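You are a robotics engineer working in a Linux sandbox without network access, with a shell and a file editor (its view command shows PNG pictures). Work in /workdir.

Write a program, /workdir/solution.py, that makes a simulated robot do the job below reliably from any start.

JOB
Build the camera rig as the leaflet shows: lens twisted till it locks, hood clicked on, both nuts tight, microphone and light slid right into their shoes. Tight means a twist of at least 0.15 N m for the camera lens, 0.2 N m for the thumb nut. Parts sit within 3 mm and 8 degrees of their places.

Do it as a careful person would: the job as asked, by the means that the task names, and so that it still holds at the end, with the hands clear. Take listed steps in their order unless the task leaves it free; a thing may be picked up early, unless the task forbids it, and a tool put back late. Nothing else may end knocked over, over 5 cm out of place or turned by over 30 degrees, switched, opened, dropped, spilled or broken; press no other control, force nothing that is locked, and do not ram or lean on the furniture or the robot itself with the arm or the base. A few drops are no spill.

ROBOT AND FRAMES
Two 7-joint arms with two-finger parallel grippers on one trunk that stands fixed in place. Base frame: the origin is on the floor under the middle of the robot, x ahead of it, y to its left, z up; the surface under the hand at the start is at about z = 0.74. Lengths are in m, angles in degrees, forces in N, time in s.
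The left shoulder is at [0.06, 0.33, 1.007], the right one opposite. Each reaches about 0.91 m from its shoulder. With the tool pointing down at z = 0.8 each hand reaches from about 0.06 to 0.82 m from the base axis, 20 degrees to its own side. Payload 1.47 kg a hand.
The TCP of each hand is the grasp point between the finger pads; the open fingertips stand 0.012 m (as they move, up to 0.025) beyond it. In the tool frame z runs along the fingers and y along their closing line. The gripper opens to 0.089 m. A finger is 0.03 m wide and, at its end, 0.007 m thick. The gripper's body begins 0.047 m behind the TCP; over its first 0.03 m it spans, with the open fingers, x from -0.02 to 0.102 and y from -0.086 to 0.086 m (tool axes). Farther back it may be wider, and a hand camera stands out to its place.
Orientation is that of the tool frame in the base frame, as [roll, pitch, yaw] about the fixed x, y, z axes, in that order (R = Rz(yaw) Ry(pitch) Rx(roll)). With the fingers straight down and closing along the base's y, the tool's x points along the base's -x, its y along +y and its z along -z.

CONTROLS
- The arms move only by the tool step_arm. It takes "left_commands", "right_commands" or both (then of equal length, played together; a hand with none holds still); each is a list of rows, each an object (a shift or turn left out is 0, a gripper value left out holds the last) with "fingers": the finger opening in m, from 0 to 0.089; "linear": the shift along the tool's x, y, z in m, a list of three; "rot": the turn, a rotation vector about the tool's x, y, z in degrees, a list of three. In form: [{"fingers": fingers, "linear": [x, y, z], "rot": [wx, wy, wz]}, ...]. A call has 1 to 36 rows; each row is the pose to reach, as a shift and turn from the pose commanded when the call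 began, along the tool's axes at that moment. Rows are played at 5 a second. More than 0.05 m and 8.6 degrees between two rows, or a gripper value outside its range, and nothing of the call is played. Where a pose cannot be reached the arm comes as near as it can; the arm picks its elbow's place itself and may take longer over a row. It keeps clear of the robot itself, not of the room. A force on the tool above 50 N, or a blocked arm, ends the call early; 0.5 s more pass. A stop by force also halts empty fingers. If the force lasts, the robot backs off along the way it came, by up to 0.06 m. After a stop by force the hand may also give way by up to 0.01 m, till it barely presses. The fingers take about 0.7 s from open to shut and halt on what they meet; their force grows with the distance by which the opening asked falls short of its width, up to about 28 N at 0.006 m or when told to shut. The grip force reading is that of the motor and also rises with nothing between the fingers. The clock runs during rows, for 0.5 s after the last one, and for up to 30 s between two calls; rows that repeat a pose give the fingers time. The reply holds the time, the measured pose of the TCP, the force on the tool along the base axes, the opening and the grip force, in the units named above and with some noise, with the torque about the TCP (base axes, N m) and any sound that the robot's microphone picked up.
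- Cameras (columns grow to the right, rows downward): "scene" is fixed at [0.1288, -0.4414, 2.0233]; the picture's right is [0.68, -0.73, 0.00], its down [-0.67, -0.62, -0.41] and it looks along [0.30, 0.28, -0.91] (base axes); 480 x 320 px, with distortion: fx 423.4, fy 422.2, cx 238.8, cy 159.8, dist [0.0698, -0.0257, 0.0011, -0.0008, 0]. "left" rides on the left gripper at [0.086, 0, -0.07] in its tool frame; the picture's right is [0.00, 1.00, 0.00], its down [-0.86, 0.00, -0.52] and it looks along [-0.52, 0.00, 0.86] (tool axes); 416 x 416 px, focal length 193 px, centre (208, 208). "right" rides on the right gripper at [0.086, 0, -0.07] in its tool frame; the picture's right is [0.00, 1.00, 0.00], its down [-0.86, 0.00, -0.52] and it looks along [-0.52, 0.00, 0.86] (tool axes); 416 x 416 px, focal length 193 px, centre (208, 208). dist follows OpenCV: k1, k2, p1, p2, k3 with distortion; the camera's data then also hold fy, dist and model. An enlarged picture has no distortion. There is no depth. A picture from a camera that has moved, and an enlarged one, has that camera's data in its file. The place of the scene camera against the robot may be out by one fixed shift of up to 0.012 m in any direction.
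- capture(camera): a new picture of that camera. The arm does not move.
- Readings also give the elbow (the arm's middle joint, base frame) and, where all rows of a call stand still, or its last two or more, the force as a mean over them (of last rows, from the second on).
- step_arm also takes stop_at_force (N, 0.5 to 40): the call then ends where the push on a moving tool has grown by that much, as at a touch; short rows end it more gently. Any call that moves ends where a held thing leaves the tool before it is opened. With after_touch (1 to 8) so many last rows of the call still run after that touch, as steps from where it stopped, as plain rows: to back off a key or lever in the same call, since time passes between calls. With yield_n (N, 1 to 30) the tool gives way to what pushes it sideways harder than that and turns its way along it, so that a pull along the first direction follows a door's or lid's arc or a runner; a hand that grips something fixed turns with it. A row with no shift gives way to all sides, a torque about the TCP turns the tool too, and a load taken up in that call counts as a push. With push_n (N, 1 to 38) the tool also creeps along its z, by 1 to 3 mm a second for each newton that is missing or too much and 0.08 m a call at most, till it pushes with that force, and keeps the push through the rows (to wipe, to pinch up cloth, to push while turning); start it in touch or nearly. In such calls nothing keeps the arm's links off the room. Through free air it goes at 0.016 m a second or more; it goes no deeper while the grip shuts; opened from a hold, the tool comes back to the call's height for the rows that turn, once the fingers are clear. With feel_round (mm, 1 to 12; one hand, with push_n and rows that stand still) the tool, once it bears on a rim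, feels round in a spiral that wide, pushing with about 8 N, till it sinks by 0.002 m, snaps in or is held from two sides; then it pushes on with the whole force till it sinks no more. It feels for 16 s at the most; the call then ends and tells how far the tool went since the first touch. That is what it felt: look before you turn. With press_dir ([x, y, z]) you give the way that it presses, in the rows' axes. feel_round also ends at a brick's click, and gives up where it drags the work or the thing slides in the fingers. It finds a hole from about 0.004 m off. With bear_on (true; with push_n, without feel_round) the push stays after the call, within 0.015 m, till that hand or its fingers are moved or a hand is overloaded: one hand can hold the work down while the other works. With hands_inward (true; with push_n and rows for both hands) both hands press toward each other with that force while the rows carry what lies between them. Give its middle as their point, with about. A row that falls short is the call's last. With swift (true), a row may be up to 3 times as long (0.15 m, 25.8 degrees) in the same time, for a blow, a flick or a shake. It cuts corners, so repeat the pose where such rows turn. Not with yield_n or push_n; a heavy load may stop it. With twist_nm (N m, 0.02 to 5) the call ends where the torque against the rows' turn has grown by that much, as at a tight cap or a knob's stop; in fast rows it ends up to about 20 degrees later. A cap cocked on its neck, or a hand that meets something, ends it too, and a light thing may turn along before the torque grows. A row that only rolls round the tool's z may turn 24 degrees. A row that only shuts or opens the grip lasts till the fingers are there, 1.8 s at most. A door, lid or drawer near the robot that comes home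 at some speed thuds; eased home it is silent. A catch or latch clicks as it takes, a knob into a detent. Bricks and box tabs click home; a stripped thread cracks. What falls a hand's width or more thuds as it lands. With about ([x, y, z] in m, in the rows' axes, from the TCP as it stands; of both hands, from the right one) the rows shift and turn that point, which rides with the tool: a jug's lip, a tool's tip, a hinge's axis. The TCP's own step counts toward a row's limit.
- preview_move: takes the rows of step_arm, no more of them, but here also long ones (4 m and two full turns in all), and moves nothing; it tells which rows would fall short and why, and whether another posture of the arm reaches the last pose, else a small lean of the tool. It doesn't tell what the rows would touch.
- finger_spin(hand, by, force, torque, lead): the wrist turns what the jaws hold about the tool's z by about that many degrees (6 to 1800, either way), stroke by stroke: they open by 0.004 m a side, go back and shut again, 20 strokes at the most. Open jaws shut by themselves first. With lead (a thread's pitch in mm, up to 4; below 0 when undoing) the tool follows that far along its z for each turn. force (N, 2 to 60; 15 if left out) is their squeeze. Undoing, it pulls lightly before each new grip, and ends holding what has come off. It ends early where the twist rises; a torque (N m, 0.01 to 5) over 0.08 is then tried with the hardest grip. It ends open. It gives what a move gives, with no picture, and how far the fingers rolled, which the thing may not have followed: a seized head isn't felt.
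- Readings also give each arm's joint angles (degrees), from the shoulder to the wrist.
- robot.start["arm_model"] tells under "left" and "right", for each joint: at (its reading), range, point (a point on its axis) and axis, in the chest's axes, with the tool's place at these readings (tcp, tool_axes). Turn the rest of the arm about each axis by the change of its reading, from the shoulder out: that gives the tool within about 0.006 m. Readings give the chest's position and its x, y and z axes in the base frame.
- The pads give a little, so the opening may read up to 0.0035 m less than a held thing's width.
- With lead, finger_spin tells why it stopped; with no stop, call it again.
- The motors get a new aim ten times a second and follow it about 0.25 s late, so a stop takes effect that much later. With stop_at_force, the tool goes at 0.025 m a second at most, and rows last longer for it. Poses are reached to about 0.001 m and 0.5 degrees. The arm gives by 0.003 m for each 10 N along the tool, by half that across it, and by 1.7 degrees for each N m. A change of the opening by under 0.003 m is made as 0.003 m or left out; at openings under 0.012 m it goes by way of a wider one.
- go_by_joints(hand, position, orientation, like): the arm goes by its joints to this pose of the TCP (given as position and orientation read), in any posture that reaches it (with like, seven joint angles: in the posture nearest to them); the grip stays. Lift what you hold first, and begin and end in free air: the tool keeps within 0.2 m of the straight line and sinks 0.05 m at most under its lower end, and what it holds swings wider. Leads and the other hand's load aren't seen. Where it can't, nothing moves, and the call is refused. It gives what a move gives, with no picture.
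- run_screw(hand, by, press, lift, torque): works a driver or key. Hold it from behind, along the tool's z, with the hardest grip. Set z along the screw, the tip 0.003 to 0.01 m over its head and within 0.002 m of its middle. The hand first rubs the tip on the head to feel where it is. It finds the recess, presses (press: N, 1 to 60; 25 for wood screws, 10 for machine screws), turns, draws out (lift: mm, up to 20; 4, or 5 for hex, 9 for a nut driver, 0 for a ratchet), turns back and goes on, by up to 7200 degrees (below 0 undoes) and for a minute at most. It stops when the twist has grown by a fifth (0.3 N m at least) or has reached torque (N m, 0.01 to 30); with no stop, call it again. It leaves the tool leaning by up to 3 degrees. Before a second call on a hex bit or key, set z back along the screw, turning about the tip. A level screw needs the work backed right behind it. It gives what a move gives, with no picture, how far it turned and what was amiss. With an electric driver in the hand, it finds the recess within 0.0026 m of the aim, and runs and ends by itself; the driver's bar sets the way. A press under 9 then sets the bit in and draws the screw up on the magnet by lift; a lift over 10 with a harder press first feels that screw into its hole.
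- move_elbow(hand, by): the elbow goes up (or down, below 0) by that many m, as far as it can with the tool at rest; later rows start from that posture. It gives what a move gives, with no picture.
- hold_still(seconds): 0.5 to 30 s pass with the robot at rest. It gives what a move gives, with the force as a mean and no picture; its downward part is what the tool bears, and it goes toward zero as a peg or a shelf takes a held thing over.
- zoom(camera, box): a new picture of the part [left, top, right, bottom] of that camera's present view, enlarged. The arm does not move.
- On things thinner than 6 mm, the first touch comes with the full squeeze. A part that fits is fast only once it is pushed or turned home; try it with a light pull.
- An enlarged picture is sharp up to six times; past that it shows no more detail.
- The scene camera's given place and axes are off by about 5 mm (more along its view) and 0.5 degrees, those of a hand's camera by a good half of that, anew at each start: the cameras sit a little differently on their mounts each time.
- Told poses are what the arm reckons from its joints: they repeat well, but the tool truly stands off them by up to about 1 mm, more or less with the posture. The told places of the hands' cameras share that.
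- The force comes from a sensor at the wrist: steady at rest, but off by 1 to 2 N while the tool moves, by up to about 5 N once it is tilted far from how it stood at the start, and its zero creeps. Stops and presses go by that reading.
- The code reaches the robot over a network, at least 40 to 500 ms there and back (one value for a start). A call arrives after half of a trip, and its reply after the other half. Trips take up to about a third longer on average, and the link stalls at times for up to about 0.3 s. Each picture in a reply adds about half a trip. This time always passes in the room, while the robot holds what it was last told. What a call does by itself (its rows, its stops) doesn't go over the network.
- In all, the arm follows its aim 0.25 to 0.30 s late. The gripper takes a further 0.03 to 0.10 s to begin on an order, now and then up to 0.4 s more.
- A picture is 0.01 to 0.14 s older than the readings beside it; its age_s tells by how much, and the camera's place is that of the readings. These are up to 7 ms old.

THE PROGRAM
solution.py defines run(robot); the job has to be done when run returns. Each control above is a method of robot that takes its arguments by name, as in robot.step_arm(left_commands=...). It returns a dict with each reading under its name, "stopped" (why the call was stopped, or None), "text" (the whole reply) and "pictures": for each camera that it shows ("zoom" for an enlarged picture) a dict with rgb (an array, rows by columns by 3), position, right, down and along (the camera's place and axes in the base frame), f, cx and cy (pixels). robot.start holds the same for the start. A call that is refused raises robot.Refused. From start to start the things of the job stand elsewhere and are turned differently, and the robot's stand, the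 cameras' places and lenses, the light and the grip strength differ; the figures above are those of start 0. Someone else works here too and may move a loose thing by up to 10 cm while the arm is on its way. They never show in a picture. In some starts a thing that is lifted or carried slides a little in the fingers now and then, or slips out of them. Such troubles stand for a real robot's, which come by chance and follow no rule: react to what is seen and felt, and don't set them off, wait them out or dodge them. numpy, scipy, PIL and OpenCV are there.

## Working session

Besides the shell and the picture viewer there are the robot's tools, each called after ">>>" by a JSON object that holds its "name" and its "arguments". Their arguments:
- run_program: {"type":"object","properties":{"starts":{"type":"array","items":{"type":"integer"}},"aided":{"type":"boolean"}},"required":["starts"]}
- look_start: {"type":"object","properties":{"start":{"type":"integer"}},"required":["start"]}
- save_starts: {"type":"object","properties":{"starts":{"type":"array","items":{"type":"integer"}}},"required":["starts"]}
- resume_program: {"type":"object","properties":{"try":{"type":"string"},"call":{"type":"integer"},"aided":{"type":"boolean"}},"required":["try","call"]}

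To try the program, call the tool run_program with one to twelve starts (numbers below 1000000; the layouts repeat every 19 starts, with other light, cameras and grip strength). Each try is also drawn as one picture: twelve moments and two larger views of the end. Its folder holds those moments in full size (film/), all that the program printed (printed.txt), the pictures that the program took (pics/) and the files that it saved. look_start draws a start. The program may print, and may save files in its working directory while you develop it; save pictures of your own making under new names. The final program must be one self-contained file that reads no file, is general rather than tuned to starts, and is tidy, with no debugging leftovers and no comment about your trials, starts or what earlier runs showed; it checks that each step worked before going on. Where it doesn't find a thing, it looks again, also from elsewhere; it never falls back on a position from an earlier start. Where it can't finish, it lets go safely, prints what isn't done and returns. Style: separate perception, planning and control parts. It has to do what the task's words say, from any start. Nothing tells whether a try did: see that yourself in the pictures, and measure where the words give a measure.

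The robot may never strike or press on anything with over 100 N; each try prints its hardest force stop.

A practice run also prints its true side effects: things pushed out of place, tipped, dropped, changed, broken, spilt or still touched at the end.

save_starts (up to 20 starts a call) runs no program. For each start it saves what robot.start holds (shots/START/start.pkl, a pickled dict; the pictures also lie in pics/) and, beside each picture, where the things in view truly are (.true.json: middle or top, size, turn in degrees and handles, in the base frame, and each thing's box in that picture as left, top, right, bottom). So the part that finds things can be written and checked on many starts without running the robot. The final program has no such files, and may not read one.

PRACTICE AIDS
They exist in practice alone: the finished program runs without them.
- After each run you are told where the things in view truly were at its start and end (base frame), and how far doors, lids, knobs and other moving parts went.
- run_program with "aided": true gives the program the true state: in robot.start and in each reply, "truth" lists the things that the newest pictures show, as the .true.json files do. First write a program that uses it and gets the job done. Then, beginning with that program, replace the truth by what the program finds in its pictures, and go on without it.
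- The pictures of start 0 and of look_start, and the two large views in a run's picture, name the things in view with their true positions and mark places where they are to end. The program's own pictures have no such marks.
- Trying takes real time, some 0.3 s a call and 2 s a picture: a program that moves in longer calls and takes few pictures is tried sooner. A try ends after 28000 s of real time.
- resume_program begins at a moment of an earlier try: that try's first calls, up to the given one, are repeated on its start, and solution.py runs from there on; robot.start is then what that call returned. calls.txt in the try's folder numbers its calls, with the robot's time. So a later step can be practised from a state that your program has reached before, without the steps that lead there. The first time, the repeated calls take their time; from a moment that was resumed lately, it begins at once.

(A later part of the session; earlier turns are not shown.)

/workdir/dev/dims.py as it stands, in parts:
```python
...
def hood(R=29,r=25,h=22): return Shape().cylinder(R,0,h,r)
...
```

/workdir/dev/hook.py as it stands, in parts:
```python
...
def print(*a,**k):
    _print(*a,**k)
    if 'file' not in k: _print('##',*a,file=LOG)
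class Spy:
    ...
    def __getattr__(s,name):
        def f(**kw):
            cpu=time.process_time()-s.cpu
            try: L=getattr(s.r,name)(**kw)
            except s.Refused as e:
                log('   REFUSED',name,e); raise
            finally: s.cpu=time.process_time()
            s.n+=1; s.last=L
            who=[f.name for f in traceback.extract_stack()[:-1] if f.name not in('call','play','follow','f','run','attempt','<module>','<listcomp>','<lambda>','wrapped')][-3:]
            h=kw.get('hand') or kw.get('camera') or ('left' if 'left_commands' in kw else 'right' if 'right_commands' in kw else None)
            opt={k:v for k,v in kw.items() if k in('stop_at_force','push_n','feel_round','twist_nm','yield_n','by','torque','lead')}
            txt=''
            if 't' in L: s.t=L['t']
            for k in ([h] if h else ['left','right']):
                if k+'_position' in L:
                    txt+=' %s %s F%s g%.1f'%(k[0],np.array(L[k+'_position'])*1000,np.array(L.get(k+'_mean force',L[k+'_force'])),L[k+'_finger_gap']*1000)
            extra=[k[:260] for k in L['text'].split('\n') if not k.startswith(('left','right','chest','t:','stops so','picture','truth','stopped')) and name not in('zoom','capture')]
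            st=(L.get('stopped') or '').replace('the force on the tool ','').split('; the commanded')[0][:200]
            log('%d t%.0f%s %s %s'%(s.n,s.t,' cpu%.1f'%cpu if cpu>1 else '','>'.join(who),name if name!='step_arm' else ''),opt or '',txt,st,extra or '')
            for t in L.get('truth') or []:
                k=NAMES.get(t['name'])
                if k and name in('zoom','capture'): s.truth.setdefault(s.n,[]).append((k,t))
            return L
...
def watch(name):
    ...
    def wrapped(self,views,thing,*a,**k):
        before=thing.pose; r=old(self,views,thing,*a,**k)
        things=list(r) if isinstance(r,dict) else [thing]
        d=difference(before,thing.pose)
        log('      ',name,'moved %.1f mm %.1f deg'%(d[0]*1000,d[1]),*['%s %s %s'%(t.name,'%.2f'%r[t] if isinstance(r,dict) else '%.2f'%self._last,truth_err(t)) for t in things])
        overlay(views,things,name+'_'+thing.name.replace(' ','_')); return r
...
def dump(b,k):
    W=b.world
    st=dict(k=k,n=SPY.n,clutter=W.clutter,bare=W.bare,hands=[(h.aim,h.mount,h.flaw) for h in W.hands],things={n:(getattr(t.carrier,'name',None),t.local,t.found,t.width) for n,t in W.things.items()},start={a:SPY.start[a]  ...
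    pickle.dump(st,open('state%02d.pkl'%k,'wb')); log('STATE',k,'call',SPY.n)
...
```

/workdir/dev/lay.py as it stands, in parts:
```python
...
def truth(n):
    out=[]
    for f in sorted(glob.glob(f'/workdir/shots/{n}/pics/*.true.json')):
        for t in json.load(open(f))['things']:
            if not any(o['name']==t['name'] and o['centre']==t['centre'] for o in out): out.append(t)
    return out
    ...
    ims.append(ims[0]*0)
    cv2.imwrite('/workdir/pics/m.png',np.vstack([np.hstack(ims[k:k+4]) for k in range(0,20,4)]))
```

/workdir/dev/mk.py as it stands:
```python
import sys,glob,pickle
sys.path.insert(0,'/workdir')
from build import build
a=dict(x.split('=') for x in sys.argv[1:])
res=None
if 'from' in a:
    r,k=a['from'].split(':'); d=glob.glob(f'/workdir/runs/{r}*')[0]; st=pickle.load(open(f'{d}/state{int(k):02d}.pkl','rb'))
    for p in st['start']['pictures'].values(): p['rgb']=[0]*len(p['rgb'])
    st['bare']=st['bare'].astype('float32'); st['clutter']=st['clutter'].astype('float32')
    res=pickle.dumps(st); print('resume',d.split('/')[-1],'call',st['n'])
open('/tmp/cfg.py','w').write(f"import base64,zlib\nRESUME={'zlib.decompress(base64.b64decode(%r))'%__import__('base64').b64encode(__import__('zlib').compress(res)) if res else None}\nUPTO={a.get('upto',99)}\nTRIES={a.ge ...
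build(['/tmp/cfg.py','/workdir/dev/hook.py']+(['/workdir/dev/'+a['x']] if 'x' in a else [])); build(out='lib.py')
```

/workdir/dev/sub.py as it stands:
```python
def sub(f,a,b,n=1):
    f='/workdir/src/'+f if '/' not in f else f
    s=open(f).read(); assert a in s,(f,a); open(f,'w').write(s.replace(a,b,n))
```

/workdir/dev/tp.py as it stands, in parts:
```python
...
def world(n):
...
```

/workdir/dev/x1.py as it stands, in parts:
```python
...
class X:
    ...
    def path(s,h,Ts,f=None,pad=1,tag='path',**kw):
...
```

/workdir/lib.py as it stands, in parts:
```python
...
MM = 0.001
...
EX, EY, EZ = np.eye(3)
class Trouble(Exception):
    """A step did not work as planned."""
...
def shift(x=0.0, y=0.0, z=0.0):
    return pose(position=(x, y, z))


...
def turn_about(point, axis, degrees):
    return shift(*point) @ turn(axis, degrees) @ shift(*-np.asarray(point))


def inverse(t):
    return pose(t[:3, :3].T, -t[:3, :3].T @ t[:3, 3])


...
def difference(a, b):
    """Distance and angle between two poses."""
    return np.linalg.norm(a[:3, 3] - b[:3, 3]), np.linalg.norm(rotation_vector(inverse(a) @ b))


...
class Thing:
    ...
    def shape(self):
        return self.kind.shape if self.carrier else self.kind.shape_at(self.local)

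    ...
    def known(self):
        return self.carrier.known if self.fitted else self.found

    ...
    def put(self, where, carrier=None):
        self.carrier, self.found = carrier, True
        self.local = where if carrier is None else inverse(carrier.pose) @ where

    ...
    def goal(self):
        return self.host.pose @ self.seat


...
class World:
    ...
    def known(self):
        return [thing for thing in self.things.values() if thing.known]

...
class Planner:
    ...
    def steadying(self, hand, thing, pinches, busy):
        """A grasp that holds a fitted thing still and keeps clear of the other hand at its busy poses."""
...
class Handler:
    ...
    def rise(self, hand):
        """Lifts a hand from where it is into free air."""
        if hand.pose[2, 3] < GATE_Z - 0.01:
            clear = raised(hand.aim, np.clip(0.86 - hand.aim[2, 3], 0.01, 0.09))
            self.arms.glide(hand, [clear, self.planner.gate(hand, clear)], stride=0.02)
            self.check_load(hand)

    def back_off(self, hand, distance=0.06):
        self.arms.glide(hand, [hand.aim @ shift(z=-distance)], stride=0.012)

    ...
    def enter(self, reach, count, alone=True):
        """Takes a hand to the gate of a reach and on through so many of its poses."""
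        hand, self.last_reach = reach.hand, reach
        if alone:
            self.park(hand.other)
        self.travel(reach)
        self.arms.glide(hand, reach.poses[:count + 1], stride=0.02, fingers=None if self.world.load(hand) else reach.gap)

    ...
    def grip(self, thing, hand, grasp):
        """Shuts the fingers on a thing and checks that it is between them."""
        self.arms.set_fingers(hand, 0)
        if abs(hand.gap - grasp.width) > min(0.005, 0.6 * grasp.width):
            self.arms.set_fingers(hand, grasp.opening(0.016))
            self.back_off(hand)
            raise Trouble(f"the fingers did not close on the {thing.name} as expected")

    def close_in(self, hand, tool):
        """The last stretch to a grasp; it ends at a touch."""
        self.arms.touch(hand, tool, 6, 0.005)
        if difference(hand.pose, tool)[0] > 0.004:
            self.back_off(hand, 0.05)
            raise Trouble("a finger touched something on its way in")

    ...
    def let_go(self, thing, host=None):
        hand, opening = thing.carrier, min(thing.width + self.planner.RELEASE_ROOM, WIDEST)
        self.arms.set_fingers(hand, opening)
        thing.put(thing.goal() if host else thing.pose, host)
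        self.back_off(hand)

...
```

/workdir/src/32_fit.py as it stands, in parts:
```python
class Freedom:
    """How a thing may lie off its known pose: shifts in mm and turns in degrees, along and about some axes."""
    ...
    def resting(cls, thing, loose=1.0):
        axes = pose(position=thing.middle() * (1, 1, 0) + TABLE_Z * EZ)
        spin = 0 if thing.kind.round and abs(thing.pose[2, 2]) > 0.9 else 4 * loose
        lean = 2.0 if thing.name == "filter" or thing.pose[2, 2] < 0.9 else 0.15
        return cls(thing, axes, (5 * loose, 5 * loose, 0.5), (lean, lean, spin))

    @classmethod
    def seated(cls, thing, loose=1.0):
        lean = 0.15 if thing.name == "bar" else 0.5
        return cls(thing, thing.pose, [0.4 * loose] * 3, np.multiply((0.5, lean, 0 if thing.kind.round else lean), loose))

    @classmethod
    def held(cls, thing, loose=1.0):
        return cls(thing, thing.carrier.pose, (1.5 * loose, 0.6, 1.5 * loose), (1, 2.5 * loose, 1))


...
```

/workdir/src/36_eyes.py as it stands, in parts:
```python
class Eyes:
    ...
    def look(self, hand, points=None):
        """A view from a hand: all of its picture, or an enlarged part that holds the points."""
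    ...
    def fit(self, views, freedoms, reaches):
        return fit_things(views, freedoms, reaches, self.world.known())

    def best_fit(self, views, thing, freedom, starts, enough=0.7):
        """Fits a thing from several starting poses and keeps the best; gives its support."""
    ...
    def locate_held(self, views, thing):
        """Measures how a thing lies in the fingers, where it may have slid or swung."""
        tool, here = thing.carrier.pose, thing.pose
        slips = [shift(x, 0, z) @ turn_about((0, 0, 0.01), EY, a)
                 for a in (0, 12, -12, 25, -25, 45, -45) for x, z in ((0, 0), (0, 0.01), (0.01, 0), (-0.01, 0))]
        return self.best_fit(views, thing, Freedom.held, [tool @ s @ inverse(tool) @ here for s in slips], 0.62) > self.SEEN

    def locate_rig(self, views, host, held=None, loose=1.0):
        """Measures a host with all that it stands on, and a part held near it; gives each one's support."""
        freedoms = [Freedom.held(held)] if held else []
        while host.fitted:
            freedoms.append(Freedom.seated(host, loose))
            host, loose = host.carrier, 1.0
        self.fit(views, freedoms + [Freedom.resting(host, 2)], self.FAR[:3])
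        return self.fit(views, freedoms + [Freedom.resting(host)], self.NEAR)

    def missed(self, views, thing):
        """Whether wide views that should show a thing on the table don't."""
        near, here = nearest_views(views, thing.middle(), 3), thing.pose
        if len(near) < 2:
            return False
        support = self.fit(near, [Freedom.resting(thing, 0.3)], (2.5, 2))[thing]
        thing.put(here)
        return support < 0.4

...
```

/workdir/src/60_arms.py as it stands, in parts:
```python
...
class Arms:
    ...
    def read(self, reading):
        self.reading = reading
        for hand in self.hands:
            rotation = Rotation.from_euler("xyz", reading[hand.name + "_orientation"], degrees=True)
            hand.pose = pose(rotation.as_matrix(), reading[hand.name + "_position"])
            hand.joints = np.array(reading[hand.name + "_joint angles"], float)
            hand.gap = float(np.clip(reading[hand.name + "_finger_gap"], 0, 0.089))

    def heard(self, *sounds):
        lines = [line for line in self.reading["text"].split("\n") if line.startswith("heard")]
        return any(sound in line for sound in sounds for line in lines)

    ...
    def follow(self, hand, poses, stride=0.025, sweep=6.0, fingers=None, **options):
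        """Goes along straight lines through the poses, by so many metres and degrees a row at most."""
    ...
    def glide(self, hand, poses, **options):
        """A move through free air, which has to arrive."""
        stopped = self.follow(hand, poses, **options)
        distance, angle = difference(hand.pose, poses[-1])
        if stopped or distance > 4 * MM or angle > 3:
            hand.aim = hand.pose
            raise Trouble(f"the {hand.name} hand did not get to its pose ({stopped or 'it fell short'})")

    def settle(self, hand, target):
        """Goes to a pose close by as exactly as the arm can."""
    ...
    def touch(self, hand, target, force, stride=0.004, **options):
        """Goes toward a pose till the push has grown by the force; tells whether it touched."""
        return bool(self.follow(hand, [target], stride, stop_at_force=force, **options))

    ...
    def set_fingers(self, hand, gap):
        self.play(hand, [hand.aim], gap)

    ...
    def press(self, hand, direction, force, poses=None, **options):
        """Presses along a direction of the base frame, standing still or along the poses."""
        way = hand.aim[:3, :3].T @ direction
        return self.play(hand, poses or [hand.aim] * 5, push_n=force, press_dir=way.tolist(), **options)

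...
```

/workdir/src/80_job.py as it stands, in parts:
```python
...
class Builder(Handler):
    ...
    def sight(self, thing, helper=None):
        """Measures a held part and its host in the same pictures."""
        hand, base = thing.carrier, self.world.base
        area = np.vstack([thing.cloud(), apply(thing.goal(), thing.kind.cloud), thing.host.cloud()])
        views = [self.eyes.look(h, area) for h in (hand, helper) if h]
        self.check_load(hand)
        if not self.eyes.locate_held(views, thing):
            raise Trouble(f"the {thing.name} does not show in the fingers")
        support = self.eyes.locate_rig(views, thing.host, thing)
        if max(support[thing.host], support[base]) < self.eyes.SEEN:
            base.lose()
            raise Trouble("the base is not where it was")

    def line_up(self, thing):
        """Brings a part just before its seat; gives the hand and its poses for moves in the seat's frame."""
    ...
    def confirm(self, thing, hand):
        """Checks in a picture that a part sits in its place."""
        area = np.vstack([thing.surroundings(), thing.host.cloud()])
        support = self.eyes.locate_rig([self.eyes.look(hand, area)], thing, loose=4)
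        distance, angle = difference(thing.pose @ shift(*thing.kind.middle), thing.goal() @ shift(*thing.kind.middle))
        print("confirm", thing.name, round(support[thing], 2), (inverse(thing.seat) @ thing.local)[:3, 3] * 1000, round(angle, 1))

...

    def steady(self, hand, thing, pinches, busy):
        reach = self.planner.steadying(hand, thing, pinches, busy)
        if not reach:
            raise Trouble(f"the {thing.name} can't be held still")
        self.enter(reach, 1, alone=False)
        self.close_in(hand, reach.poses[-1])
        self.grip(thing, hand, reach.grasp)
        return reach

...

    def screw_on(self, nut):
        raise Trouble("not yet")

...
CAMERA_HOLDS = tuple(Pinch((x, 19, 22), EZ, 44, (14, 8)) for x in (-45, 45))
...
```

```bash
cd /workdir && cut -c1-230 runs/024_start0/log.txt | head -75; ls runs/024_start0/ov
```

```text
STATE 4 call 118
       plan lens [('left', 'tilt 45', 'tcp', array([ 7.01,  0.  , 34.01]), 'gap 72'), ('left', 'tilt 49', 'tcp', array([ 7.01,  0.  , 34.01]), 'gap 63')] False
119 t238 cpu2.3 travel>rise>glide    r [563.2 -78.8 999.8] F[ 0.1 -0.2  0. ] g52.4  
120 t240 park>travel>swing go_by_joints   r [ 329.3 -419.7 1100.1] F[-0.3  0.  -0.1] g52.4  
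121 t243 enter>travel>swing go_by_joints   l [ 361.7 -186.2  999.9] F[-0.6 -0.4  0. ] g77.5  
122 t246 pick>enter>glide    l [ 361.6 -185.4  832.3] F[-0.3 -0.1  0.4] g71.5  
123 t246 bring>pick>look zoom    
       locate moved 1.5 mm 0.3 deg lens 0.91 err[ 1.3  0.7 -1.4]
124 t248 bring>pick>glide    l [ 395.3 -185.7  801. ] F[-0.6 -0.1  0.4] g71.5  
125 t248 bring>pick>look zoom    
       locate moved 0.2 mm 0.1 deg lens 0.97 err[ 1.3  0.7 -1.3]
126 t251 pick>close_in>touch  {'stop_at_force': 6}  l [ 423.5 -185.1  773.1] F[-0.5 -0.1  0.3] g71.5  
127 t253 pick>grip>set_fingers    l [ 423.3 -185.2  773.2] F[-0.46 -0.18  0.17] g53.1  
128 t255 bring>pick>glide    l [ 423.6 -185.5  803.1] F[-0.5 -0.1 -1.4] g53.1  
129 t258 pick>rise>glide    l [ 423.2 -185.2 1000.5] F[ 0.2 -0.2 -1.5] g53.1  
130 t258 bring>inspect_held>look zoom    
       locate_held moved 0.4 mm 0.6 deg lens 0.97 err[ 1.3  0.3 -1. ]
131 t263 enter>travel>swing go_by_joints   l [ 469.9 -128.5 1000.6] F[-0.3  0.1 -1.4] g53.1  
132 t264 line_up>enter>glide    l [ 470.  -128.5 1000.2] F[-0.44  0.02 -1.4 ] g53.1  
133 t268 twist_on>line_up>glide    l [ 469.3 -127.7  791.6] F[-0.2 -0.3 -0.9] g53.1  
134 t268 line_up>sight>look zoom    
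       locate_held moved 11.3 mm 10.9 deg lens 0.70 err[-6.9  2.1 -4.9]
       locate_rig moved 1.5 mm 0.6 deg lens 0.69 err[-10.    3.3  -6.5] camera 0.04 err[ 0.9 -0.3 -0.4] base 0.74 err[0.9 0.1 0.1]
135 t270 twist_on>line_up>glide    l [ 477.  -129.8  797.2] F[-0.1  0.  -1.1] g53.1  
136 t272 twist_on>line_up>touch  {'stop_at_force': 5}  l [ 492.  -132.2  796.1] F[-0.7  0.6 -1.1] g53.1 stopped in row 6 (left hand): changed by as much as was asked 
137 t272 line_up>sight>look zoom    
       locate_held moved 6.1 mm 3.8 deg lens 0.63 err[-12.4   3.1 -11. ]
       locate_rig moved 0.4 mm 0.7 deg lens 0.57 err[-14.3   2.5 -11.6] camera 1.00 err[-0.1 -0.2 -0.9] base 0.86 err[0.8 0.2 0.2]
138 t274 twist_on>line_up>settle    l [ 493.7 -133.9  798.9] F[-9.3  2.2  1.4] g53.1  
139 t275 twist_on>line_up>settle    l [ 499.3 -132.5  800.4] F[-9.4  2.   2.4] g53.1  
140 t276 twist_on>line_up>settle    l [ 499.6 -132.5  800.7] F[-10.5   1.7   3.9] g53.1  
141 t277 twist_on>line_up>settle    l [ 501.7 -132.5  798.4] F[-8.4 -1.   1.8] g53.1  
142 t279 _run_code>twist_on>glide    l [ 499.5 -128.5  799. ] F[-3.3 -1.   1.7] g53.1  
143 t280 twist_on>slide_home>touch  {'stop_at_force': 3}  l [ 500.1 -128.3  798.4] F[-1.1 -1.7  0.5] g53.1 stopped in row 3 (left hand): changed by as much as was asked 
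144 t284 twist_on>slide_home>press  {'push_n': 8, 'feel_round': 3}  l [ 509.3 -131.4  808. ] F[-6.54 -0.04  2.19] g53.1 stopped in row 5 (left hand): it sank and bears again, or is held from two sides ['the left tool went since th
145 t285 twist_on>slide_home>touch  {'stop_at_force': 3}  l [ 509.2 -131.5  807.9] F[-1.6  0.1 -0.1] g53.1 stopped in row 2 (left hand): changed by as much as was asked 
146 t289 _run_module_as_main>_run_code>twist_on  {'twist_nm': 0.25}  l [ 503.5 -141.9  812.1] F[-9.4  6.6  7. ] g53.1  
147 t290 _run_code>twist_on>set_fingers    l [ 504.2 -142.3  812.2] F[-0.78  0.2  -0.1 ] g63.3  
148 t293 _run_code>twist_on>glide    l [ 508.9 -131.3  807.6] F[-0.6 -0.4  0.1] g63.3  
149 t295 _run_code>twist_on>set_fingers    l [ 508.1 -131.7  807.9] F[-1.99  1.96  1.73] g0.0  
150 t299 _run_module_as_main>_run_code>twist_on  {'twist_nm': 0.25}  l [ 507.4 -141.3  809. ] F[-2.  -0.5  2.3] g0.0  
151 t300 _run_code>twist_on>set_fingers    l [ 507.8 -141.1  808.1] F[-1.12  0.03  1.04] g62.8  
152 t303 _run_code>twist_on>glide    l [ 509.2 -131.4  807.7] F[-0.2  0.   1. ] g62.3  
153 t304 _run_code>twist_on>set_fingers    l [ 508.9 -131.7  807.7] F[-1.37  0.73  1.08] g0.0  
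154 t308 _run_module_as_main>_run_code>twist_on  {'twist_nm': 0.25}  l [ 507.4 -141.2  808.3] F[-1.1 -0.1  1. ] g0.0  
155 t309 _run_code>twist_on>set_fingers    l [ 507.8 -140.9  808.1] F[-0.52  0.09  0.45] g62.8  
156 t312 _run_code>twist_on>glide    l [ 508.8 -131.6  807.4] F[-0.2 -0.2  1. ] g62.8  
157 t314 _run_code>twist_on>set_fingers    l [ 508.9 -131.8  807.3] F[-1.26  0.55  0.66] g0.0  
158 t317 _run_module_as_main>_run_code>twist_on  {'twist_nm': 0.25}  l [ 507.8 -141.5  808.4] F[-0.7  0.   0. ] g0.0  
159 t318 _run_code>twist_on>set_fingers    l [ 507.8 -141.3  808.5] F[-0.64  0.09  0.37] g63.3  
160 t321 _run_code>twist_on>glide    l [ 509.3 -131.6  807.6] F[-0.4 -0.6  1.2] g63.3  
161 t323 _run_code>twist_on>set_fingers    l [ 509.  -131.3  807.4] F[-1.24  0.43  0.96] g0.0  
162 t326 _run_module_as_main>_run_code>twist_on  {'twist_nm': 0.25}  l [ 507.5 -141.2  808. ] F[-0.4  0.2  0.1] g0.0  
163 t328 _run_code>twist_on>set_fingers    l [ 507.2 -141.2  808.4] F[-0.52  0.13  0.56] g63.3  
164 t331 _run_code>twist_on>glide    l [ 509.3 -131.3  807.5] F[-0.6 -0.4  0.4] g63.3  
165 t332 _run_code>twist_on>set_fingers    l [ 509.4 -131.3  807.5] F[-0.84  0.3   0.5 ] g0.0  
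166 t336 _run_module_as_main>_run_code>twist_on  {'twist_nm': 0.25}  l [ 508.  -141.1  808.1] F[-0.4 -0.2  0.1] g0.0  
167 t337 _run_code>twist_on>set_fingers    l [ 507.5 -141.   808. ] F[-0.53 -0.02  0.23] g62.8  
168 t340 _run_code>twist_on>glide    l [ 509.2 -131.2  807.3] F[ 0.  -0.4  0.7] g62.8  
169 t341 _run_code>twist_on>set_fingers    l [ 509.3 -131.2  807.2] F[-0.54  0.19  0.31] g0.0  
170 t345 _run_module_as_main>_run_code>twist_on  {'twist_nm': 0.25}  l [ 507.5 -140.7  807.8] F[-0.4  0.1  0.2] g0.0  
171 t346 _run_code>twist_on>set_fingers    l [ 507.3 -141.   808.1] F[-0.38 -0.13  0.23] g63.3  
172 t349 _run_code>twist_on>glide    l [ 509.8 -131.4  807.6] F[ 0.4 -0.5  1.9] g63.3  
173 t351 _run_code>twist_on>set_fingers    l [ 508.8 -131.1  807.2] F[-0.35  0.09  0.7 ] g0.0  
## lens: the lens did not lock
174 t352 _run_code>recover>set_fingers    l [ 509.  -131.   807.2] F[-0.5  -0.2   0.19] g29.9  
175 t355 recover>rise>glide    l [ 509.7 -131.5  999.3] F[-0.3 -0.2  0. ] g29.9  
176 t358 scan>travel>swing go_by_joints   l [330.  -28.  999.3] F[-0.1 -0.3  0. ] g29.9  
177 t358 find>scan>look capture    
178 t361 scan>travel>swing go_by_joints   l [509.4 -28.1 999.7] F[ 0.1 -0.2  0. ] g29.9  
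179 t361 find>scan>look capture    
180 t364 park>travel>swing go_by_joints   l [ 330.5  419.4 1099.7] F[ 0.1  0.4 -0.4] g29.9  
181 t366 scan>travel>swing go_by_joints   r [ 420.2 -136.4 1000.1] F[-0.4  0.6  0. ] g52.4  
182 t366 find>scan>look capture    
183 t368 scan>travel>swing go_by_joints   r [ 510.3 -246.9  999.9] F[-0.7  0.  -0.1] g52.4  
123_locate_lens.jpg
125_locate_lens.jpg
130_locate_held_lens.jpg
134_locate_held_lens.jpg
134_locate_rig_camera.jpg
137_locate_held_lens.jpg
137_locate_rig_camera.jpg
189_locate_lens.jpg
191_locate_lens.jpg
196_locate_held_lens.jpg
200_locate_held_lens.jpg
200_locate_rig_camera.jpg
203_locate_held_lens.jpg
203_locate_rig_camera.jpg
```

```bash
cd /workdir && cat > dev/mo.py <<'EOF'
import sys,glob,cv2,numpy as np
# montage: run prefix, then call numbers or patterns
d=sorted(glob.glob('/workdir/runs/%s*'%sys.argv[1]))[0]
fs=[]
for p in sys.argv[2:]:
    f=sorted(glob.glob(d+'/ov/%s*'%p)) if not p.startswith(('film','pics')) else sorted(glob.glob(d+'/'+p+'*.png'))
    fs+=f[-1:]
ims=[]
for f in fs:
    im=cv2.imread(f); s=480/im.shape[0]; im=cv2.resize(im,None,fx=s,fy=s,interpolation=cv2.INTER_AREA)
    cv2.putText(im,f.split('/')[-1][:-4],(4,14),0,0.45,(0,255,255),1); ims.append(im)
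rows=[];cur=[]
for im in ims:
    if sum(i.shape[1] for i in cur)+im.shape[1]>1450 and cur: rows.append(cur);cur=[]
    cur.append(im)
rows.append(cur)
W=max(sum(i.shape[1] for i in r) for r in rows)
out=np.vstack([np.pad(np.hstack(r),((0,0),(0,W-sum(i.shape[1] for i in r)),(0,0))) for r in rows])
cv2.imwrite('/workdir/pics/m.png',out)
EOF
python3 dev/mo.py 024 130 134_locate_held 137_locate_held
```

```text
(no output)
```

View /workdir/pics/m.png

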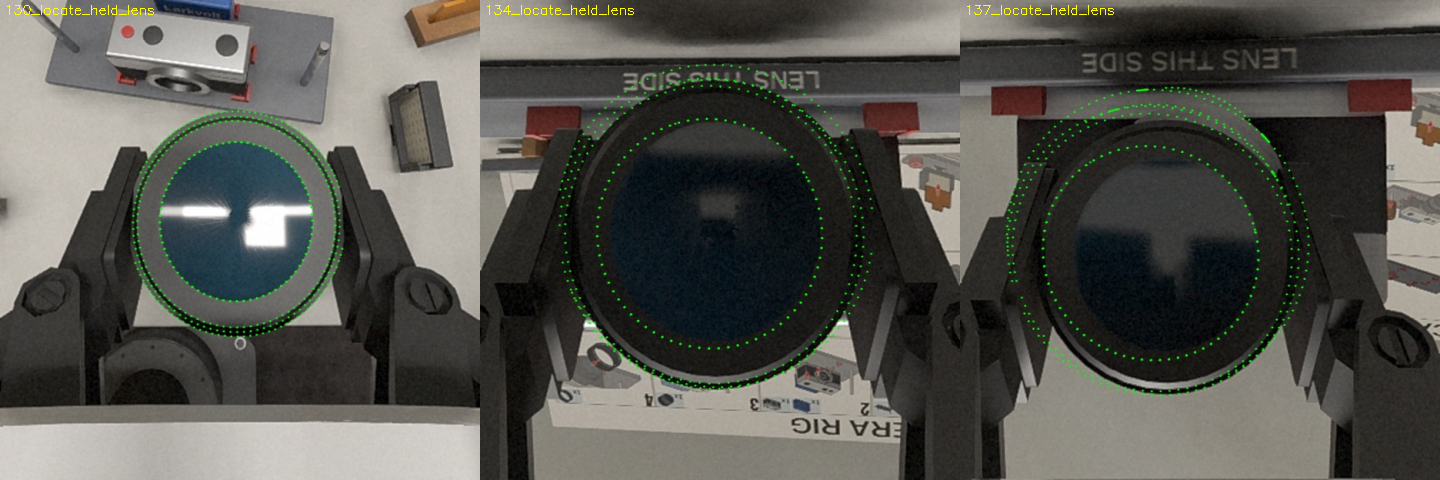

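```bash
cd /workdir && python3 - <<'EOF'
import sys; sys.path.insert(0,'dev')
from sub import sub
sub('36_eyes.py','''        tool, here = thing.carrier.pose, thing.pose
        slips = [shift(x, 0, z) @ turn_about((0, 0, 0.01), EY, a)
                 for a in (0, 12, -12, 25, -25, 45, -45) for x, z in ((0, 0), (0, 0.01), (0.01, 0), (-0.01, 0))]
        return self.best_fit(views, thing, Freedom.held, [tool @ s @ inverse(tool) @ here for s in slips], 0.62) > self.SEEN
''','''        hand, here = thing.carrier, thing.pose
        firm = self.fit(views, [Freedom.held(thing, 0.5)], self.NEAR[2:])[thing], thing.pose
        slid = 0.0
        if firm[0] < 0.85:
            slips = [shift(x, 0, z) @ turn_about((0, 0, 0.01), EY, a)
                     for a in (0, 12, -12, 25, -25) for x, z in ((0, 0), (0, 0.008), (0.008, 0), (-0.008, 0))]
            slid = self.best_fit(views, thing, Freedom.held, [hand.pose @ s @ inverse(hand.pose) @ here for s in slips], 0.85)
        if slid < firm[0] + 0.12:
            thing.put(firm[1], hand)
        self._last = firm[0] + slid * 100 // 1
        return max(firm[0], slid) > self.SEEN
''')
sub('36_eyes.py',"[Freedom.held(held)] if held","[Freedom.held(held, 0.3)] if held")
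sub('36_eyes.py',"""        freedoms = [Freedom.held(held, 0.3)] if held else []
""","""        freedoms = []
""")
sub('36_eyes.py',"""        return self.fit(views, freedoms + [Freedom.resting(host)], self.NEAR)""","""        return self.fit(views, freedoms + [Freedom.resting(host)], self.NEAR)""")
sub('36_eyes.py',"def locate_rig(self, views, host, held=None, loose=1.0):","def locate_rig(self, views, host, loose=1.0):")
sub('36_eyes.py',"stands on, and a part held near it; gives","stands on; gives")
sub('80_job.py',"locate_rig(views, thing.host, thing)","locate_rig(views, thing.host)")
sub('32_fit.py',"(1.5 * loose, 0.6, 1.5 * loose), (1, 2.5 * loose, 1))","(1.5 * loose, 0.6, 1.5 * loose), (min(loose, 1), 2.5 * loose, min(loose, 1)))")
sub('/workdir/dev/hook.py',"""        before=thing.pose; r=old(self,views,thing,*a,**k)
""","""        before=thing.pose; W=SPY.W; os.makedirs('fit',exist_ok=True)
        pickle.dump(dict(name=name,thing=thing.name,a=a,k=k,views=[(cv2.imencode('.png',v.rgb)[1],v.told,v.f,v.centre,v.hand.name) for v in views],
            hands=[(h.pose,h.gap,h.mount,h.flaw) for h in W.hands],things={n:(getattr(t.carrier,'name',None),t.local,t.found,t.width) for n,t in W.things.items()},truth=SPY.truth.get(SPY.n,[])),open('fit/%03d_%s.pkl'%(SPY.n,name),'wb'))
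        r=old(self,views,thing,*a,**k)
""")
sub('/workdir/dev/hook.py',"'<lambda>','wrapped')","'<lambda>','wrapped','_run_code','_run_module_as_main')")
EOF
python3 dev/mk.py from=022_start0:4 upto=9 tries=1
```

```text
resume 022_start0 call 118
```

>>> {"name": "resume_program", "arguments": {"try": "022_start0", "call": 118, "aided": true}}

```text
start 0: the program ran to its end; ended at 384 s after 71 calls; force stops 0; side effects: rig camera is still touched; picture: runs/025_start0/film.png
truly, at the start (base frame, m): rig base middle [0.572, -0.14, 0.793], turned -99.0 degrees; video camera middle [0.4, -0.078, 0.765], turned -86.0 degrees; battery pack middle [0.446, -0.419, 0.765], turned 166.0 degrees; top bar middle [0.732, -0.218, 0.762], turned -79.0 degrees; wooden grip middle [0.694, 0.041, 0.777], turned -29.0 degrees; wooden grip middle [0.355, 0.119, 0.777], turned -145.0 degrees; shotgun microphone middle [0.431, 0.054, 0.758], turned -16.0 degrees; video light middle [0.49, -0.338, 0.77], turned -176.0 degrees; amber filter middle [0.605, -0.397, 0.774], turned -74.0 degrees; camera lens middle [0.429, -0.186, 0.764], turned -81.0 degrees; lens hood middle [0.396, -0.28, 0.751], turned -34.0 degrees; thumb nut middle [0.58, 0.087, 0.747], turned -43.0 degrees; thumb nut middle [0.497, 0.06, 0.747], turned 124.0 degrees; large sail middle [0.455, -0.508, 0.784], turned -90.0 degrees; filter block middle [0.604, -0.397, 0.749], turned -74.0 degrees; large sail middle [0.455, -0.563, 0.784], turned -90.0 degrees
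truly, at the end (base frame, m): rig base middle [0.573, -0.144, 0.793], turned -99.0 degrees; video camera middle [0.553, -0.141, 0.974], turned -99.0 degrees; battery pack middle [0.605, -0.149, 0.778], turned 81.0 degrees; top bar middle [0.732, -0.218, 0.762], turned -79.0 degrees; wooden grip middle [0.694, 0.041, 0.777], turned -29.0 degrees; wooden grip middle [0.355, 0.119, 0.777], turned -145.0 degrees; shotgun microphone middle [0.431, 0.054, 0.758], turned -16.0 degrees; video light middle [0.49, -0.338, 0.77], turned -176.0 degrees; amber filter middle [0.605, -0.397, 0.774], turned -74.0 degrees; camera lens middle [0.509, -0.134, 0.973], turned 81.0 degrees; lens hood middle [0.479, -0.129, 0.973], turned -99.0 degrees; thumb nut middle [0.58, 0.087, 0.747], turned -43.0 degrees; thumb nut middle [0.497, 0.06, 0.747], turned 124.0 degrees; bar rest middle [0.732, -0.218, 0.747], turned -79.0 degrees; rig leaflet middle [0.901, -0.167, 0.873], turned -92.0 degrees; filter block middle [0.604, -0.397, 0.749], turned -74.0 degrees
lens torque (array([-0.27,  0.51,  0.09]), array([-0.18,  0.02,  0.01]))
confirm lens 0.87 [-0.08 -0.98  0.68] 0.4
hood False None
hood: the left hand did not get to its pose (it fell short)
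GAVE UP the hood could not be dealt with
real 152 cpu 6
```

```bash
cd /workdir && cut -c1-250 runs/025_start0/log.txt | tail -n +14; python3 dev/mo.py 025 film/08 film/09 film/10 film/11
```

```text
128 t255 bring>pick>glide    l [ 423.3 -184.9  803. ] F[-0.6 -0.1 -1.4] g53.1  
129 t258 pick>rise>glide    l [ 423.6 -185.4 1000.3] F[ 0.  -0.3 -1.2] g53.1  
130 t258 bring>inspect_held>look zoom    
       locate_held moved 0.6 mm 0.3 deg lens 0.96 err[ 0.8  0.1 -1.1]
131 t263 enter>travel>swing go_by_joints   l [ 470.  -128.6 1000.4] F[-0.3 -0.3 -1.1] g53.1  
132 t264 line_up>enter>glide    l [ 469.9 -128.7 1000.1] F[-0.43 -0.39 -1.16] g53.1  
133 t268 twist_on>line_up>glide    l [ 469.6 -127.9  791.7] F[-0.4  0.1 -1. ] g53.1  
134 t268 line_up>sight>look zoom    
       locate_held moved 0.1 mm 0.1 deg lens 0.96 err[ 0.7  0.1 -0.8]
       locate_rig moved 1.6 mm 0.5 deg camera 0.04 err[ 1.2 -0.2 -0.5] base 0.72 err[ 1.2 -0.1 -0. ]
135 t269 twist_on>line_up>glide    l [ 470.3 -127.3  791.8] F[-0.4  0.  -1.3] g53.1  
136 t271 twist_on>line_up>touch  {'stop_at_force': 5}  l [ 489.8 -129.8  791.1] F[ 0.  -0.1 -1.2] g53.1  
137 t271 line_up>sight>look zoom    
       locate_held moved 0.1 mm 0.1 deg lens 0.94 err[ 0.7 -0.  -1.2]
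       locate_rig moved 0.7 mm 1.1 deg camera 0.20 err[ 1.1 -0.1 -1.5] base 0.74 err[ 1.  -0.1  0.1]
138 t273 twist_on>line_up>settle    l [ 488.9 -130.3  789.8] F[-0.4 -0.1 -1.2] g53.1  
139 t274 twist_on>line_up>settle    l [ 489.  -130.4  789.5] F[-0.4  0.1 -1.3] g53.1  
140 t275 twist_on>line_up>settle    l [ 489.3 -130.2  790.1] F[-0.1  0.1 -1.3] g53.1  
141 t276 twist_on>line_up>settle    l [ 489.3 -130.1  789.4] F[-0.1 -0.4 -1.1] g53.1  
142 t278 twist_on>glide    l [ 489.2 -128.   789. ] F[-0.3 -0.4 -1.2] g53.1  
143 t280 twist_on>slide_home>touch  {'stop_at_force': 3}  l [ 496.7 -129.3  790.1] F[-0.6 -0.5 -0.2] g53.1 stopped in row 5 (left hand): changed by as much as was asked 
144 t283 twist_on  {'twist_nm': 0.25}  l [ 496.4 -132.7  790.1] F[-0.6 -0.2 -3. ] g53.1  
145 t284 twist_on>set_fingers    l [ 496.1 -132.7  790.6] F[-0.33 -0.29 -0.56] g63.3  
146 t287 twist_on>glide    l [ 496.3 -129.3  790. ] F[-0.4 -0.1 -0.3] g63.3  
147 t289 twist_on>set_fingers    l [ 496.6 -129.2  790.1] F[-0.39 -0.2  -0.25] g53.6  
148 t294 twist_on  {'twist_nm': 0.25}  l [ 495.9 -132.6  790.8] F[0.1 0.1 0.2] g53.6 stopped in row 13 (left hand): the torque grew by the amount asked 
149 t295 twist_on>feel hold_still   l [ 495.9 -132.6  790.8] F[-0.27  0.51  0.09] g53.6 r [ 329.8 -419.8 1099.6] F[-0.41  0.   -0.4 ] g52.4  
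## lens torque (array([-0.27,  0.51,  0.09]), array([-0.18,  0.02,  0.01]))
150 t296 twist_on>let_go>set_fingers    l [ 495.9 -132.7  790.9] F[-0.33  0.46 -0.03] g62.8  
151 t298 let_go>back_off>glide    l [ 451.5 -136.6  830.8] F[-0.1  0.3  0.1] g62.8  
152 t298 twist_on>confirm>look zoom    
       locate_rig moved 0.5 mm 2.4 deg lens 0.87 err[ 0.3  0.5 -1.3] camera 0.71 err[ 1.4 -0.  -1.1] base 0.86 err[1.2 0.1 0.1]
## confirm lens 0.87 [-0.08 -0.98  0.68] 0.4
STATE 5 call 152
       plan hood [('left', 'tilt 30', 'tcp', array([ 7.59,  0.  , 27.14]), 'gap 76'), ('left', 'tilt 59', 'tcp', array([ 7.59,  0.  , 27.14]), 'gap 67')] False
153 t303 cpu2.0 travel>rise>glide    l [ 451.2 -137.  1000.2] F[-0.1 -0.1 -0.1] g62.8  
154 t308 enter>travel>swing go_by_joints   l [ 395.8 -228.9  999.7] F[ 0.1 -0.1 -0.5] g62.8  
155 t311 pick>enter>glide    l [ 395.3 -228.3  840.8] F[ 0.1 -0.3 -0.1] g75.7  
156 t311 bring>pick>look zoom    
       locate moved 2.3 mm 0.1 deg hood 0.99 err[ 0.4  0.1 -1.7]
157 t314 bring>pick>glide    l [ 396.3 -252.3  800.1] F[0.1 0.2 0.2] g75.7  
158 t314 bring>pick>look zoom    
       locate moved 0.1 mm 0.1 deg hood 0.99 err[ 0.4  0.1 -1.7]
159 t317 pick>close_in>touch  {'stop_at_force': 6}  l [ 396.8 -272.   765.5] F[ 0.1  0.  -0.2] g75.7  
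160 t318 pick>grip>set_fingers    l [ 396.5 -272.3  766. ] F[0.13 0.07 0.26] g57.5  
161 t320 bring>pick>glide    l [ 396.9 -271.8  795.9] F[-0.2  0.  -0.3] g57.5  
162 t324 pick>rise>glide    l [ 396.5 -272.5 1000.1] F[-0.1  0.1 -0.2] g57.5  
163 t324 bring>inspect_held>look zoom    
       locate_held moved 0.4 mm 0.1 deg hood 85.85 err[ 1.  -0.3 -1.1]
164 t328 enter>travel>swing go_by_joints   l [ 436.8 -123.1 1000.3] F[-0.5 -0.1  0.2] g57.5  
165 t329 line_up>enter>glide    l [ 436.9 -123.2 1000.3] F[-0.46  0.04  0.24] g57.5  
166 t332 click_on>line_up>glide    l [ 437.2 -123.2  794.1] F[-0.3 -0.4  0.1] g57.5  
167 t332 line_up>sight>look zoom    
       locate_held moved 0.3 mm 0.0 deg hood 0.96 err[ 0.4 -0.2 -0.3]
       locate_rig moved 0.7 mm 5.3 deg lens 0.65 err[0.4 0.  0.5] camera 0.96 err[ 1.4 -0.5 -1.7] base 0.86 err[ 1.2 -0.5  0.3]
168 t334 click_on>line_up>glide    l [ 438.4 -123.7  802.1] F[-0.2 -0.1 -0.1] g57.5  
169 t336 click_on>line_up>touch  {'stop_at_force': 5}  l [ 456.1 -126.2  799.8] F[-0.6  0.   0. ] g57.5  
170 t336 line_up>sight>look zoom    
       locate_held moved 0.1 mm 0.1 deg hood 0.95 err[ 0.8 -0.3 -0. ]
       locate_rig moved 1.6 mm 0.9 deg lens 0.74 err[ 1.7 -0.3 -0.5] camera 0.98 err[ 1.4 -0.8 -2.1] base 0.86 err[ 1.1 -0.7  0. ]
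171 t337 click_on>line_up>settle    l [ 457.3 -126.5  798.3] F[-0.5  0.   0.4] g57.5  
172 t338 click_on>line_up>settle    l [ 457.2 -126.7  798.5] F[-0.7  0.   0.3] g57.5  
173 t340 click_on>line_up>settle    l [ 455.6 -126.5  797. ] F[-0.5  0.1  0. ] g57.5  
174 t341 click_on>line_up>settle    l [ 457.2 -126.6  798.4] F[-0.5 -0.1 -0.1] g57.5  
175 t343 enter>travel>swing go_by_joints   r [562.2 -96.7 999.3] F[-0.6  0.5 -0.1] g52.4  
176 t345 steady>enter>glide    r [562.5 -97.6 897.4] F[-0.5  0.2  0. ] g55.7  
177 t350 steady>close_in>touch  {'stop_at_force': 6}  r [562.4 -96.8 812.2] F[-0.3 -0.3  0. ] g55.7  
178 t352 steady>grip>set_fingers    r [561.7 -96.2 812.7] F[-1.86  0.89  0.  ] g43.9  
179 t352 click_on>sight>look zoom    
180 t352 click_on>sight>look zoom    
       locate_held moved 0.1 mm 0.1 deg hood 0.92 err[ 0.8  0.5 -0.4]
       locate_rig moved 2.2 mm 4.3 deg lens 0.72 err[ 0.3  0.  -0.5] camera 0.88 err[ 0.2 -0.5 -1.2] base 0.89 err[ 0.  -0.5  0.2]
181 t354 click_on>settle    l [ 456.6 -123.7  795.1] F[-0.6 -0.1  0.1] g57.5  
182 t355 click_on>settle    l [ 457.6 -122.9  794.9] F[-0.2 -0.2 -0.1] g57.5  
183 t356 click_on>settle    l [ 456.7 -123.7  793.8] F[-0.5 -0.2 -0.2] g57.5  
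184 t357 click_on>settle    l [ 456.7 -123.3  794.8] F[-0.3 -0.2  0. ] g57.5  
185 t375 click_on>press  {'push_n': 20, 'feel_round': 2}  l [ 464.8 -125.   794. ] F[-7.84  0.93 -0.69] g57.5  ['the left tool went since the first touch: [0.0016, 0.0003, 0.0002]']
## hood False None
186 t376 click_on>let_go>set_fingers    l [ 472.  -122.4  796.1] F[-1.69 -0.77 -0.3 ] g66.7  
187 t378 let_go>back_off>glide    l [ 422.3 -112.9  827.7] F[-0.2 -0.2  0.2] g66.7  
## hood: the left hand did not get to its pose (it fell short)
188 t381 recover>rise>glide    l [ 422.2 -112.8  999.8] F[-0.3 -0.3 -0.2] g66.7  
189 t384 recover>rise>glide    r [562.3 -97.  999.9] F[ 0.1  0.4 -5. ] g43.9  
## GAVE UP the hood could not be dealt with
## real 152 cpu 6
```

```bash
cd /workdir && python3 - <<'EOF'
import sys; sys.path.insert(0,'dev')
from sub import sub
sub('32_fit.py','''        lean = 0.15 if thing.name == "bar" else 0.5
        return cls(thing, thing.pose, [0.4 * loose] * 3, np.multiply((0.5, lean, 0 if thing.kind.round else lean), loose))
''','''        return cls(thing, thing.pose, [play] * 3, (lean, lean, 0 if thing.kind.round else lean))
''')
sub('32_fit.py',"def seated(cls, thing, loose=1.0):","def seated(cls, thing, play=0.0, lean=0.0):")
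s=open('src/36_eyes.py').read()
a=s.index("    def locate_rig"); b=s.index("    def missed")
s=s[:a]+'''    def locate_rig(self, views, part, play=0.3, lean=0.0):
        """Measures the base with all that is fitted to it, and one part's play; gives each one's support."""
        base, fitted = self.world.base, [thing for thing in self.world.known() if thing.fitted]
        for thing in fitted:
            thing.local = thing.seat
        self.fit(views, [Freedom.seated(t) for t in fitted if t is not part or not lean] + [Freedom.resting(base, 1.5)], self.FAR[1:4])
        freedoms = [Freedom.seated(t, play, lean) if t is part else Freedom.seated(t) for t in fitted]
        return self.fit(views, freedoms + [Freedom.resting(base, 0.5)], self.NEAR[not lean:])

'''+s[b:]
open('src/36_eyes.py','w').write(s)
sub('80_job.py',"locate_rig([self.eyes.look(hand, area)], thing, loose=4)","locate_rig([self.eyes.look(hand, area)], thing, 2.0, 2.0)")
sub('60_arms.py','''        stopped = self.follow(hand, poses, **options)
        distance, angle = difference(hand.pose, poses[-1])
''','''        stopped = self.follow(hand, poses, **options)
        if not stopped and np.any(np.greater(difference(hand.pose, poses[-1]), (2 * MM, 1))):
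            hand.aim = hand.pose
            stopped = self.follow(hand, poses[-1:], **options)
        distance, angle = difference(hand.pose, poses[-1])
''')
s=open('src/80_job.py').read()
a=s.index("    def steady"); b=s.index("    def screw_on")
s=s[:a]+'''    @contextlib.contextmanager
    def steadied(self, hand, thing, pinches, busy):
        """Has a hand hold a fitted part still while the other hand works at the busy poses."""
        reach = self.planner.steadying(hand, thing, pinches, busy)
        if not reach:
            raise Trouble(f"the {thing.name} can't be held still")
        self.enter(reach, 1, alone=False)
        self.close_in(hand, reach.poses[-1])
        self.grip(thing, hand, reach.grasp)
        try:
            yield
        finally:
            self.arms.set_fingers(hand, reach.gap)
            self.back_off(hand)
            self.rise(hand)

    def click_on(self, hood):
        hand, tool = self.line_up(hood)
        camera = self.world.things["camera"]
        with self.steadied(hand.other, camera, CAMERA_HOLDS, [tool(np.eye(4))]):
            self.sight(hood, hand.other)
            self.arms.settle(hand, tool(shift(z=0.008)))
            print("target", tool(np.eye(4))[:3, 3] * 1000)
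            for _ in range(3):
                self.arms.touch(hand, tool(shift(z=-0.012)), 20, 0.0015)
                print(self.arms.reading["text"])
                if self.arms.heard("snap", "click"):
                    break
                self.arms.press(hand, -hood.goal()[:3, 2], 22, feel_round=2)
                print(self.arms.reading["text"])
                if self.arms.heard("snap", "click"):
                    break
            self.let_go(hood, hood.host)
        self.confirm(hood, hand)

'''+s[b:]
open('src/80_job.py','w').write(s)
EOF
python3 dev/mk.py from=025_start0:5 upto=9 tries=1
```

```text
resume 025_start0 call 152
```

>>> {"name": "resume_program", "arguments": {"try": "025_start0", "call": 152, "aided": true}}

```text
start 0: the program ran to its end; ended at 397 s after 43 calls; force stops 0; side effects: none; picture: runs/026_start0/film.png
truly, at the start (base frame, m): rig base middle [0.572, -0.14, 0.793], turned -99.0 degrees; video camera middle [0.4, -0.078, 0.765], turned -86.0 degrees; battery pack middle [0.446, -0.419, 0.765], turned 166.0 degrees; top bar middle [0.732, -0.218, 0.762], turned -79.0 degrees; wooden grip middle [0.694, 0.041, 0.777], turned -29.0 degrees; wooden grip middle [0.355, 0.119, 0.777], turned -145.0 degrees; shotgun microphone middle [0.431, 0.054, 0.758], turned -16.0 degrees; video light middle [0.49, -0.338, 0.77], turned -176.0 degrees; amber filter middle [0.605, -0.397, 0.774], turned -74.0 degrees; camera lens middle [0.429, -0.186, 0.764], turned -81.0 degrees; lens hood middle [0.396, -0.28, 0.751], turned -34.0 degrees; thumb nut middle [0.58, 0.087, 0.747], turned -43.0 degrees; thumb nut middle [0.497, 0.06, 0.747], turned 124.0 degrees; large sail middle [0.455, -0.508, 0.784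], turned -90.0 degrees; filter block middle [0.604, -0.397, 0.749], turned -74.0 degrees; large sail middle [0.455, -0.563, 0.784], turned -90.0 degrees
truly, at the end (base frame, m): rig base middle [0.576, -0.145, 0.793], turned -98.0 degrees; video camera middle [0.555, -0.142, 0.787], turned -98.0 degrees; battery pack middle [0.608, -0.15, 0.778], turned 82.0 degrees; top bar middle [0.732, -0.218, 0.762], turned -79.0 degrees; wooden grip middle [0.355, 0.119, 0.777], turned -145.0 degrees; shotgun microphone middle [0.431, 0.054, 0.758], turned -16.0 degrees; video light middle [0.49, -0.338, 0.77], turned -176.0 degrees; amber filter middle [0.605, -0.397, 0.774], turned -74.0 degrees; camera lens middle [0.512, -0.136, 0.786], turned 82.0 degrees; lens hood middle [0.483, -0.132, 0.786], turned -98.0 degrees; thumb nut middle [0.497, 0.06, 0.747], turned 124.0 degrees; bar rest middle [0.732, -0.218, 0.747], turned -79.0 degrees; rig leaflet middle [0.901, -0.167, 0.873], turned -92.0 degrees; filter block middle [0.604, -0.397, 0.749], turned -74.0 degrees; large sail middle [0.455, -0.508, 0.784], turned -90.0 degrees

left_finger_gap: 0.0575
left_gripper_force: 28.1
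left_joint angles: [12.8, 49.7, 53.3, 117.3, -123.6, 72.1, 131.1]
left_elbow: [0.2881, 0.2349, 1.1719]
right_position: [0.5643, -0.0963, 0.8148]
right_orientation: [179.3, 14.4, 81.4]
right_force: [6.7, -2.1, -0.1]
right_ft_torque: [0.04, -0.11, 0.4]
right_finger_gap: 0.0439
right_gripper_force: 28.3
right_joint angles: [21.4, 33.0, 9.2, 96.8, -19.3, 60.5, -41.0]
right_elbow: [0.246, -0.2481, 1.224]
left joints allow a turn about the tool's z of: [310.0, -90.0]
chest position: [-0.0, 0.0001, 1.007]
chest axes: [[1.0, 0.0, 0.0002], [0.0, 1.0, -0.0001], [-0.0002, 0.0001, 1.0]]
t: 379.3
left_position: [0.466, -0.129, 0.7911]
left_orientation: [-179.0, -59.6, -10.1]
left_force: [-7.0, 0.4, 1.1]
left_mean force: [-8.01, 3.25, 1.53]
left_ft_torque: [0.03, -0.07, 0.14]
left_finger_gap: 0.0575
left_gripper_force: 28.4
left_joint angles: [14.2, 48.3, 51.4, 117.4, -122.9, 70.7, 132.1]
left_elbow: [0.283, 0.231, 1.178]
right_position: [0.5642, -0.0964, 0.8149]
right_orientation: [179.2, 14.3, 81.4]
right_force: [5.2, -1.2, 0.2]
right_mean force: [5.2, -1.64, 0.0]
right_ft_torque: [-0.17, -0.23, 0.16]
right_finger_gap: 0.0439
right_gripper_force: 27.4
right_joint angles: [21.4, 32.9, 9.2, 97.0, -19.4, 60.4, -40.9]
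right_elbow: [0.2449, -0.248, 1.2251]
left joints allow a turn about the tool's z of: [320.0, -90.0]
the left tool went since the first touch: [-0.0003, 0.0004, -0.0003]
chest position: [0.0001, 0.0, 1.007]
chest axes: [[1.0, 0.0, 0.0], [0.0, 1.0, 0.0], [0.0, 0.0, 1.0]]
t: 381.6
left_position: [0.4683, -0.1293, 0.7915]
left_orientation: [-179.7, -59.3, -9.3]
left_force: [-17.4, 4.7, 4.6]
left_ft_torque: [-0.01, 0.02, 0.18]
left_finger_gap: 0.0575
left_gripper_force: 27.5
left_joint angles: [14.0, 48.3, 51.4, 117.0, -122.9, 70.2, 132.1]
left_elbow: [0.284, 0.2318, 1.1768]
right_position: [0.5651, -0.0967, 0.8147]
right_orientation: [179.1, 14.3, 81.4]
right_force: [7.3, -1.1, -0.2]
right_ft_torque: [-0.16, -0.22, 0.23]
right_finger_gap: 0.0439
right_gripper_force: 27.9
right_joint angles: [21.4, 33.0, 9.2, 96.9, -19.3, 60.3, -41.0]
right_elbow: [0.2461, -0.2482, 1.2252]
left joints allow a turn about the tool's z of: [310.0, -90.0]
chest position: [-0.0001, 0.0001, 1.007]
chest axes: [[1.0, 0.0, 0.0002], [0.0, 1.0, -0.0001], [-0.0002, 0.0001, 1.0]]
heard: snap
confirm hood 0.53 [ 1.7   1.27 -1.67] 1.2
left grip: there is no free way for the left arm
GAVE UP the left grip could not be dealt with
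real 102 cpu 6
```

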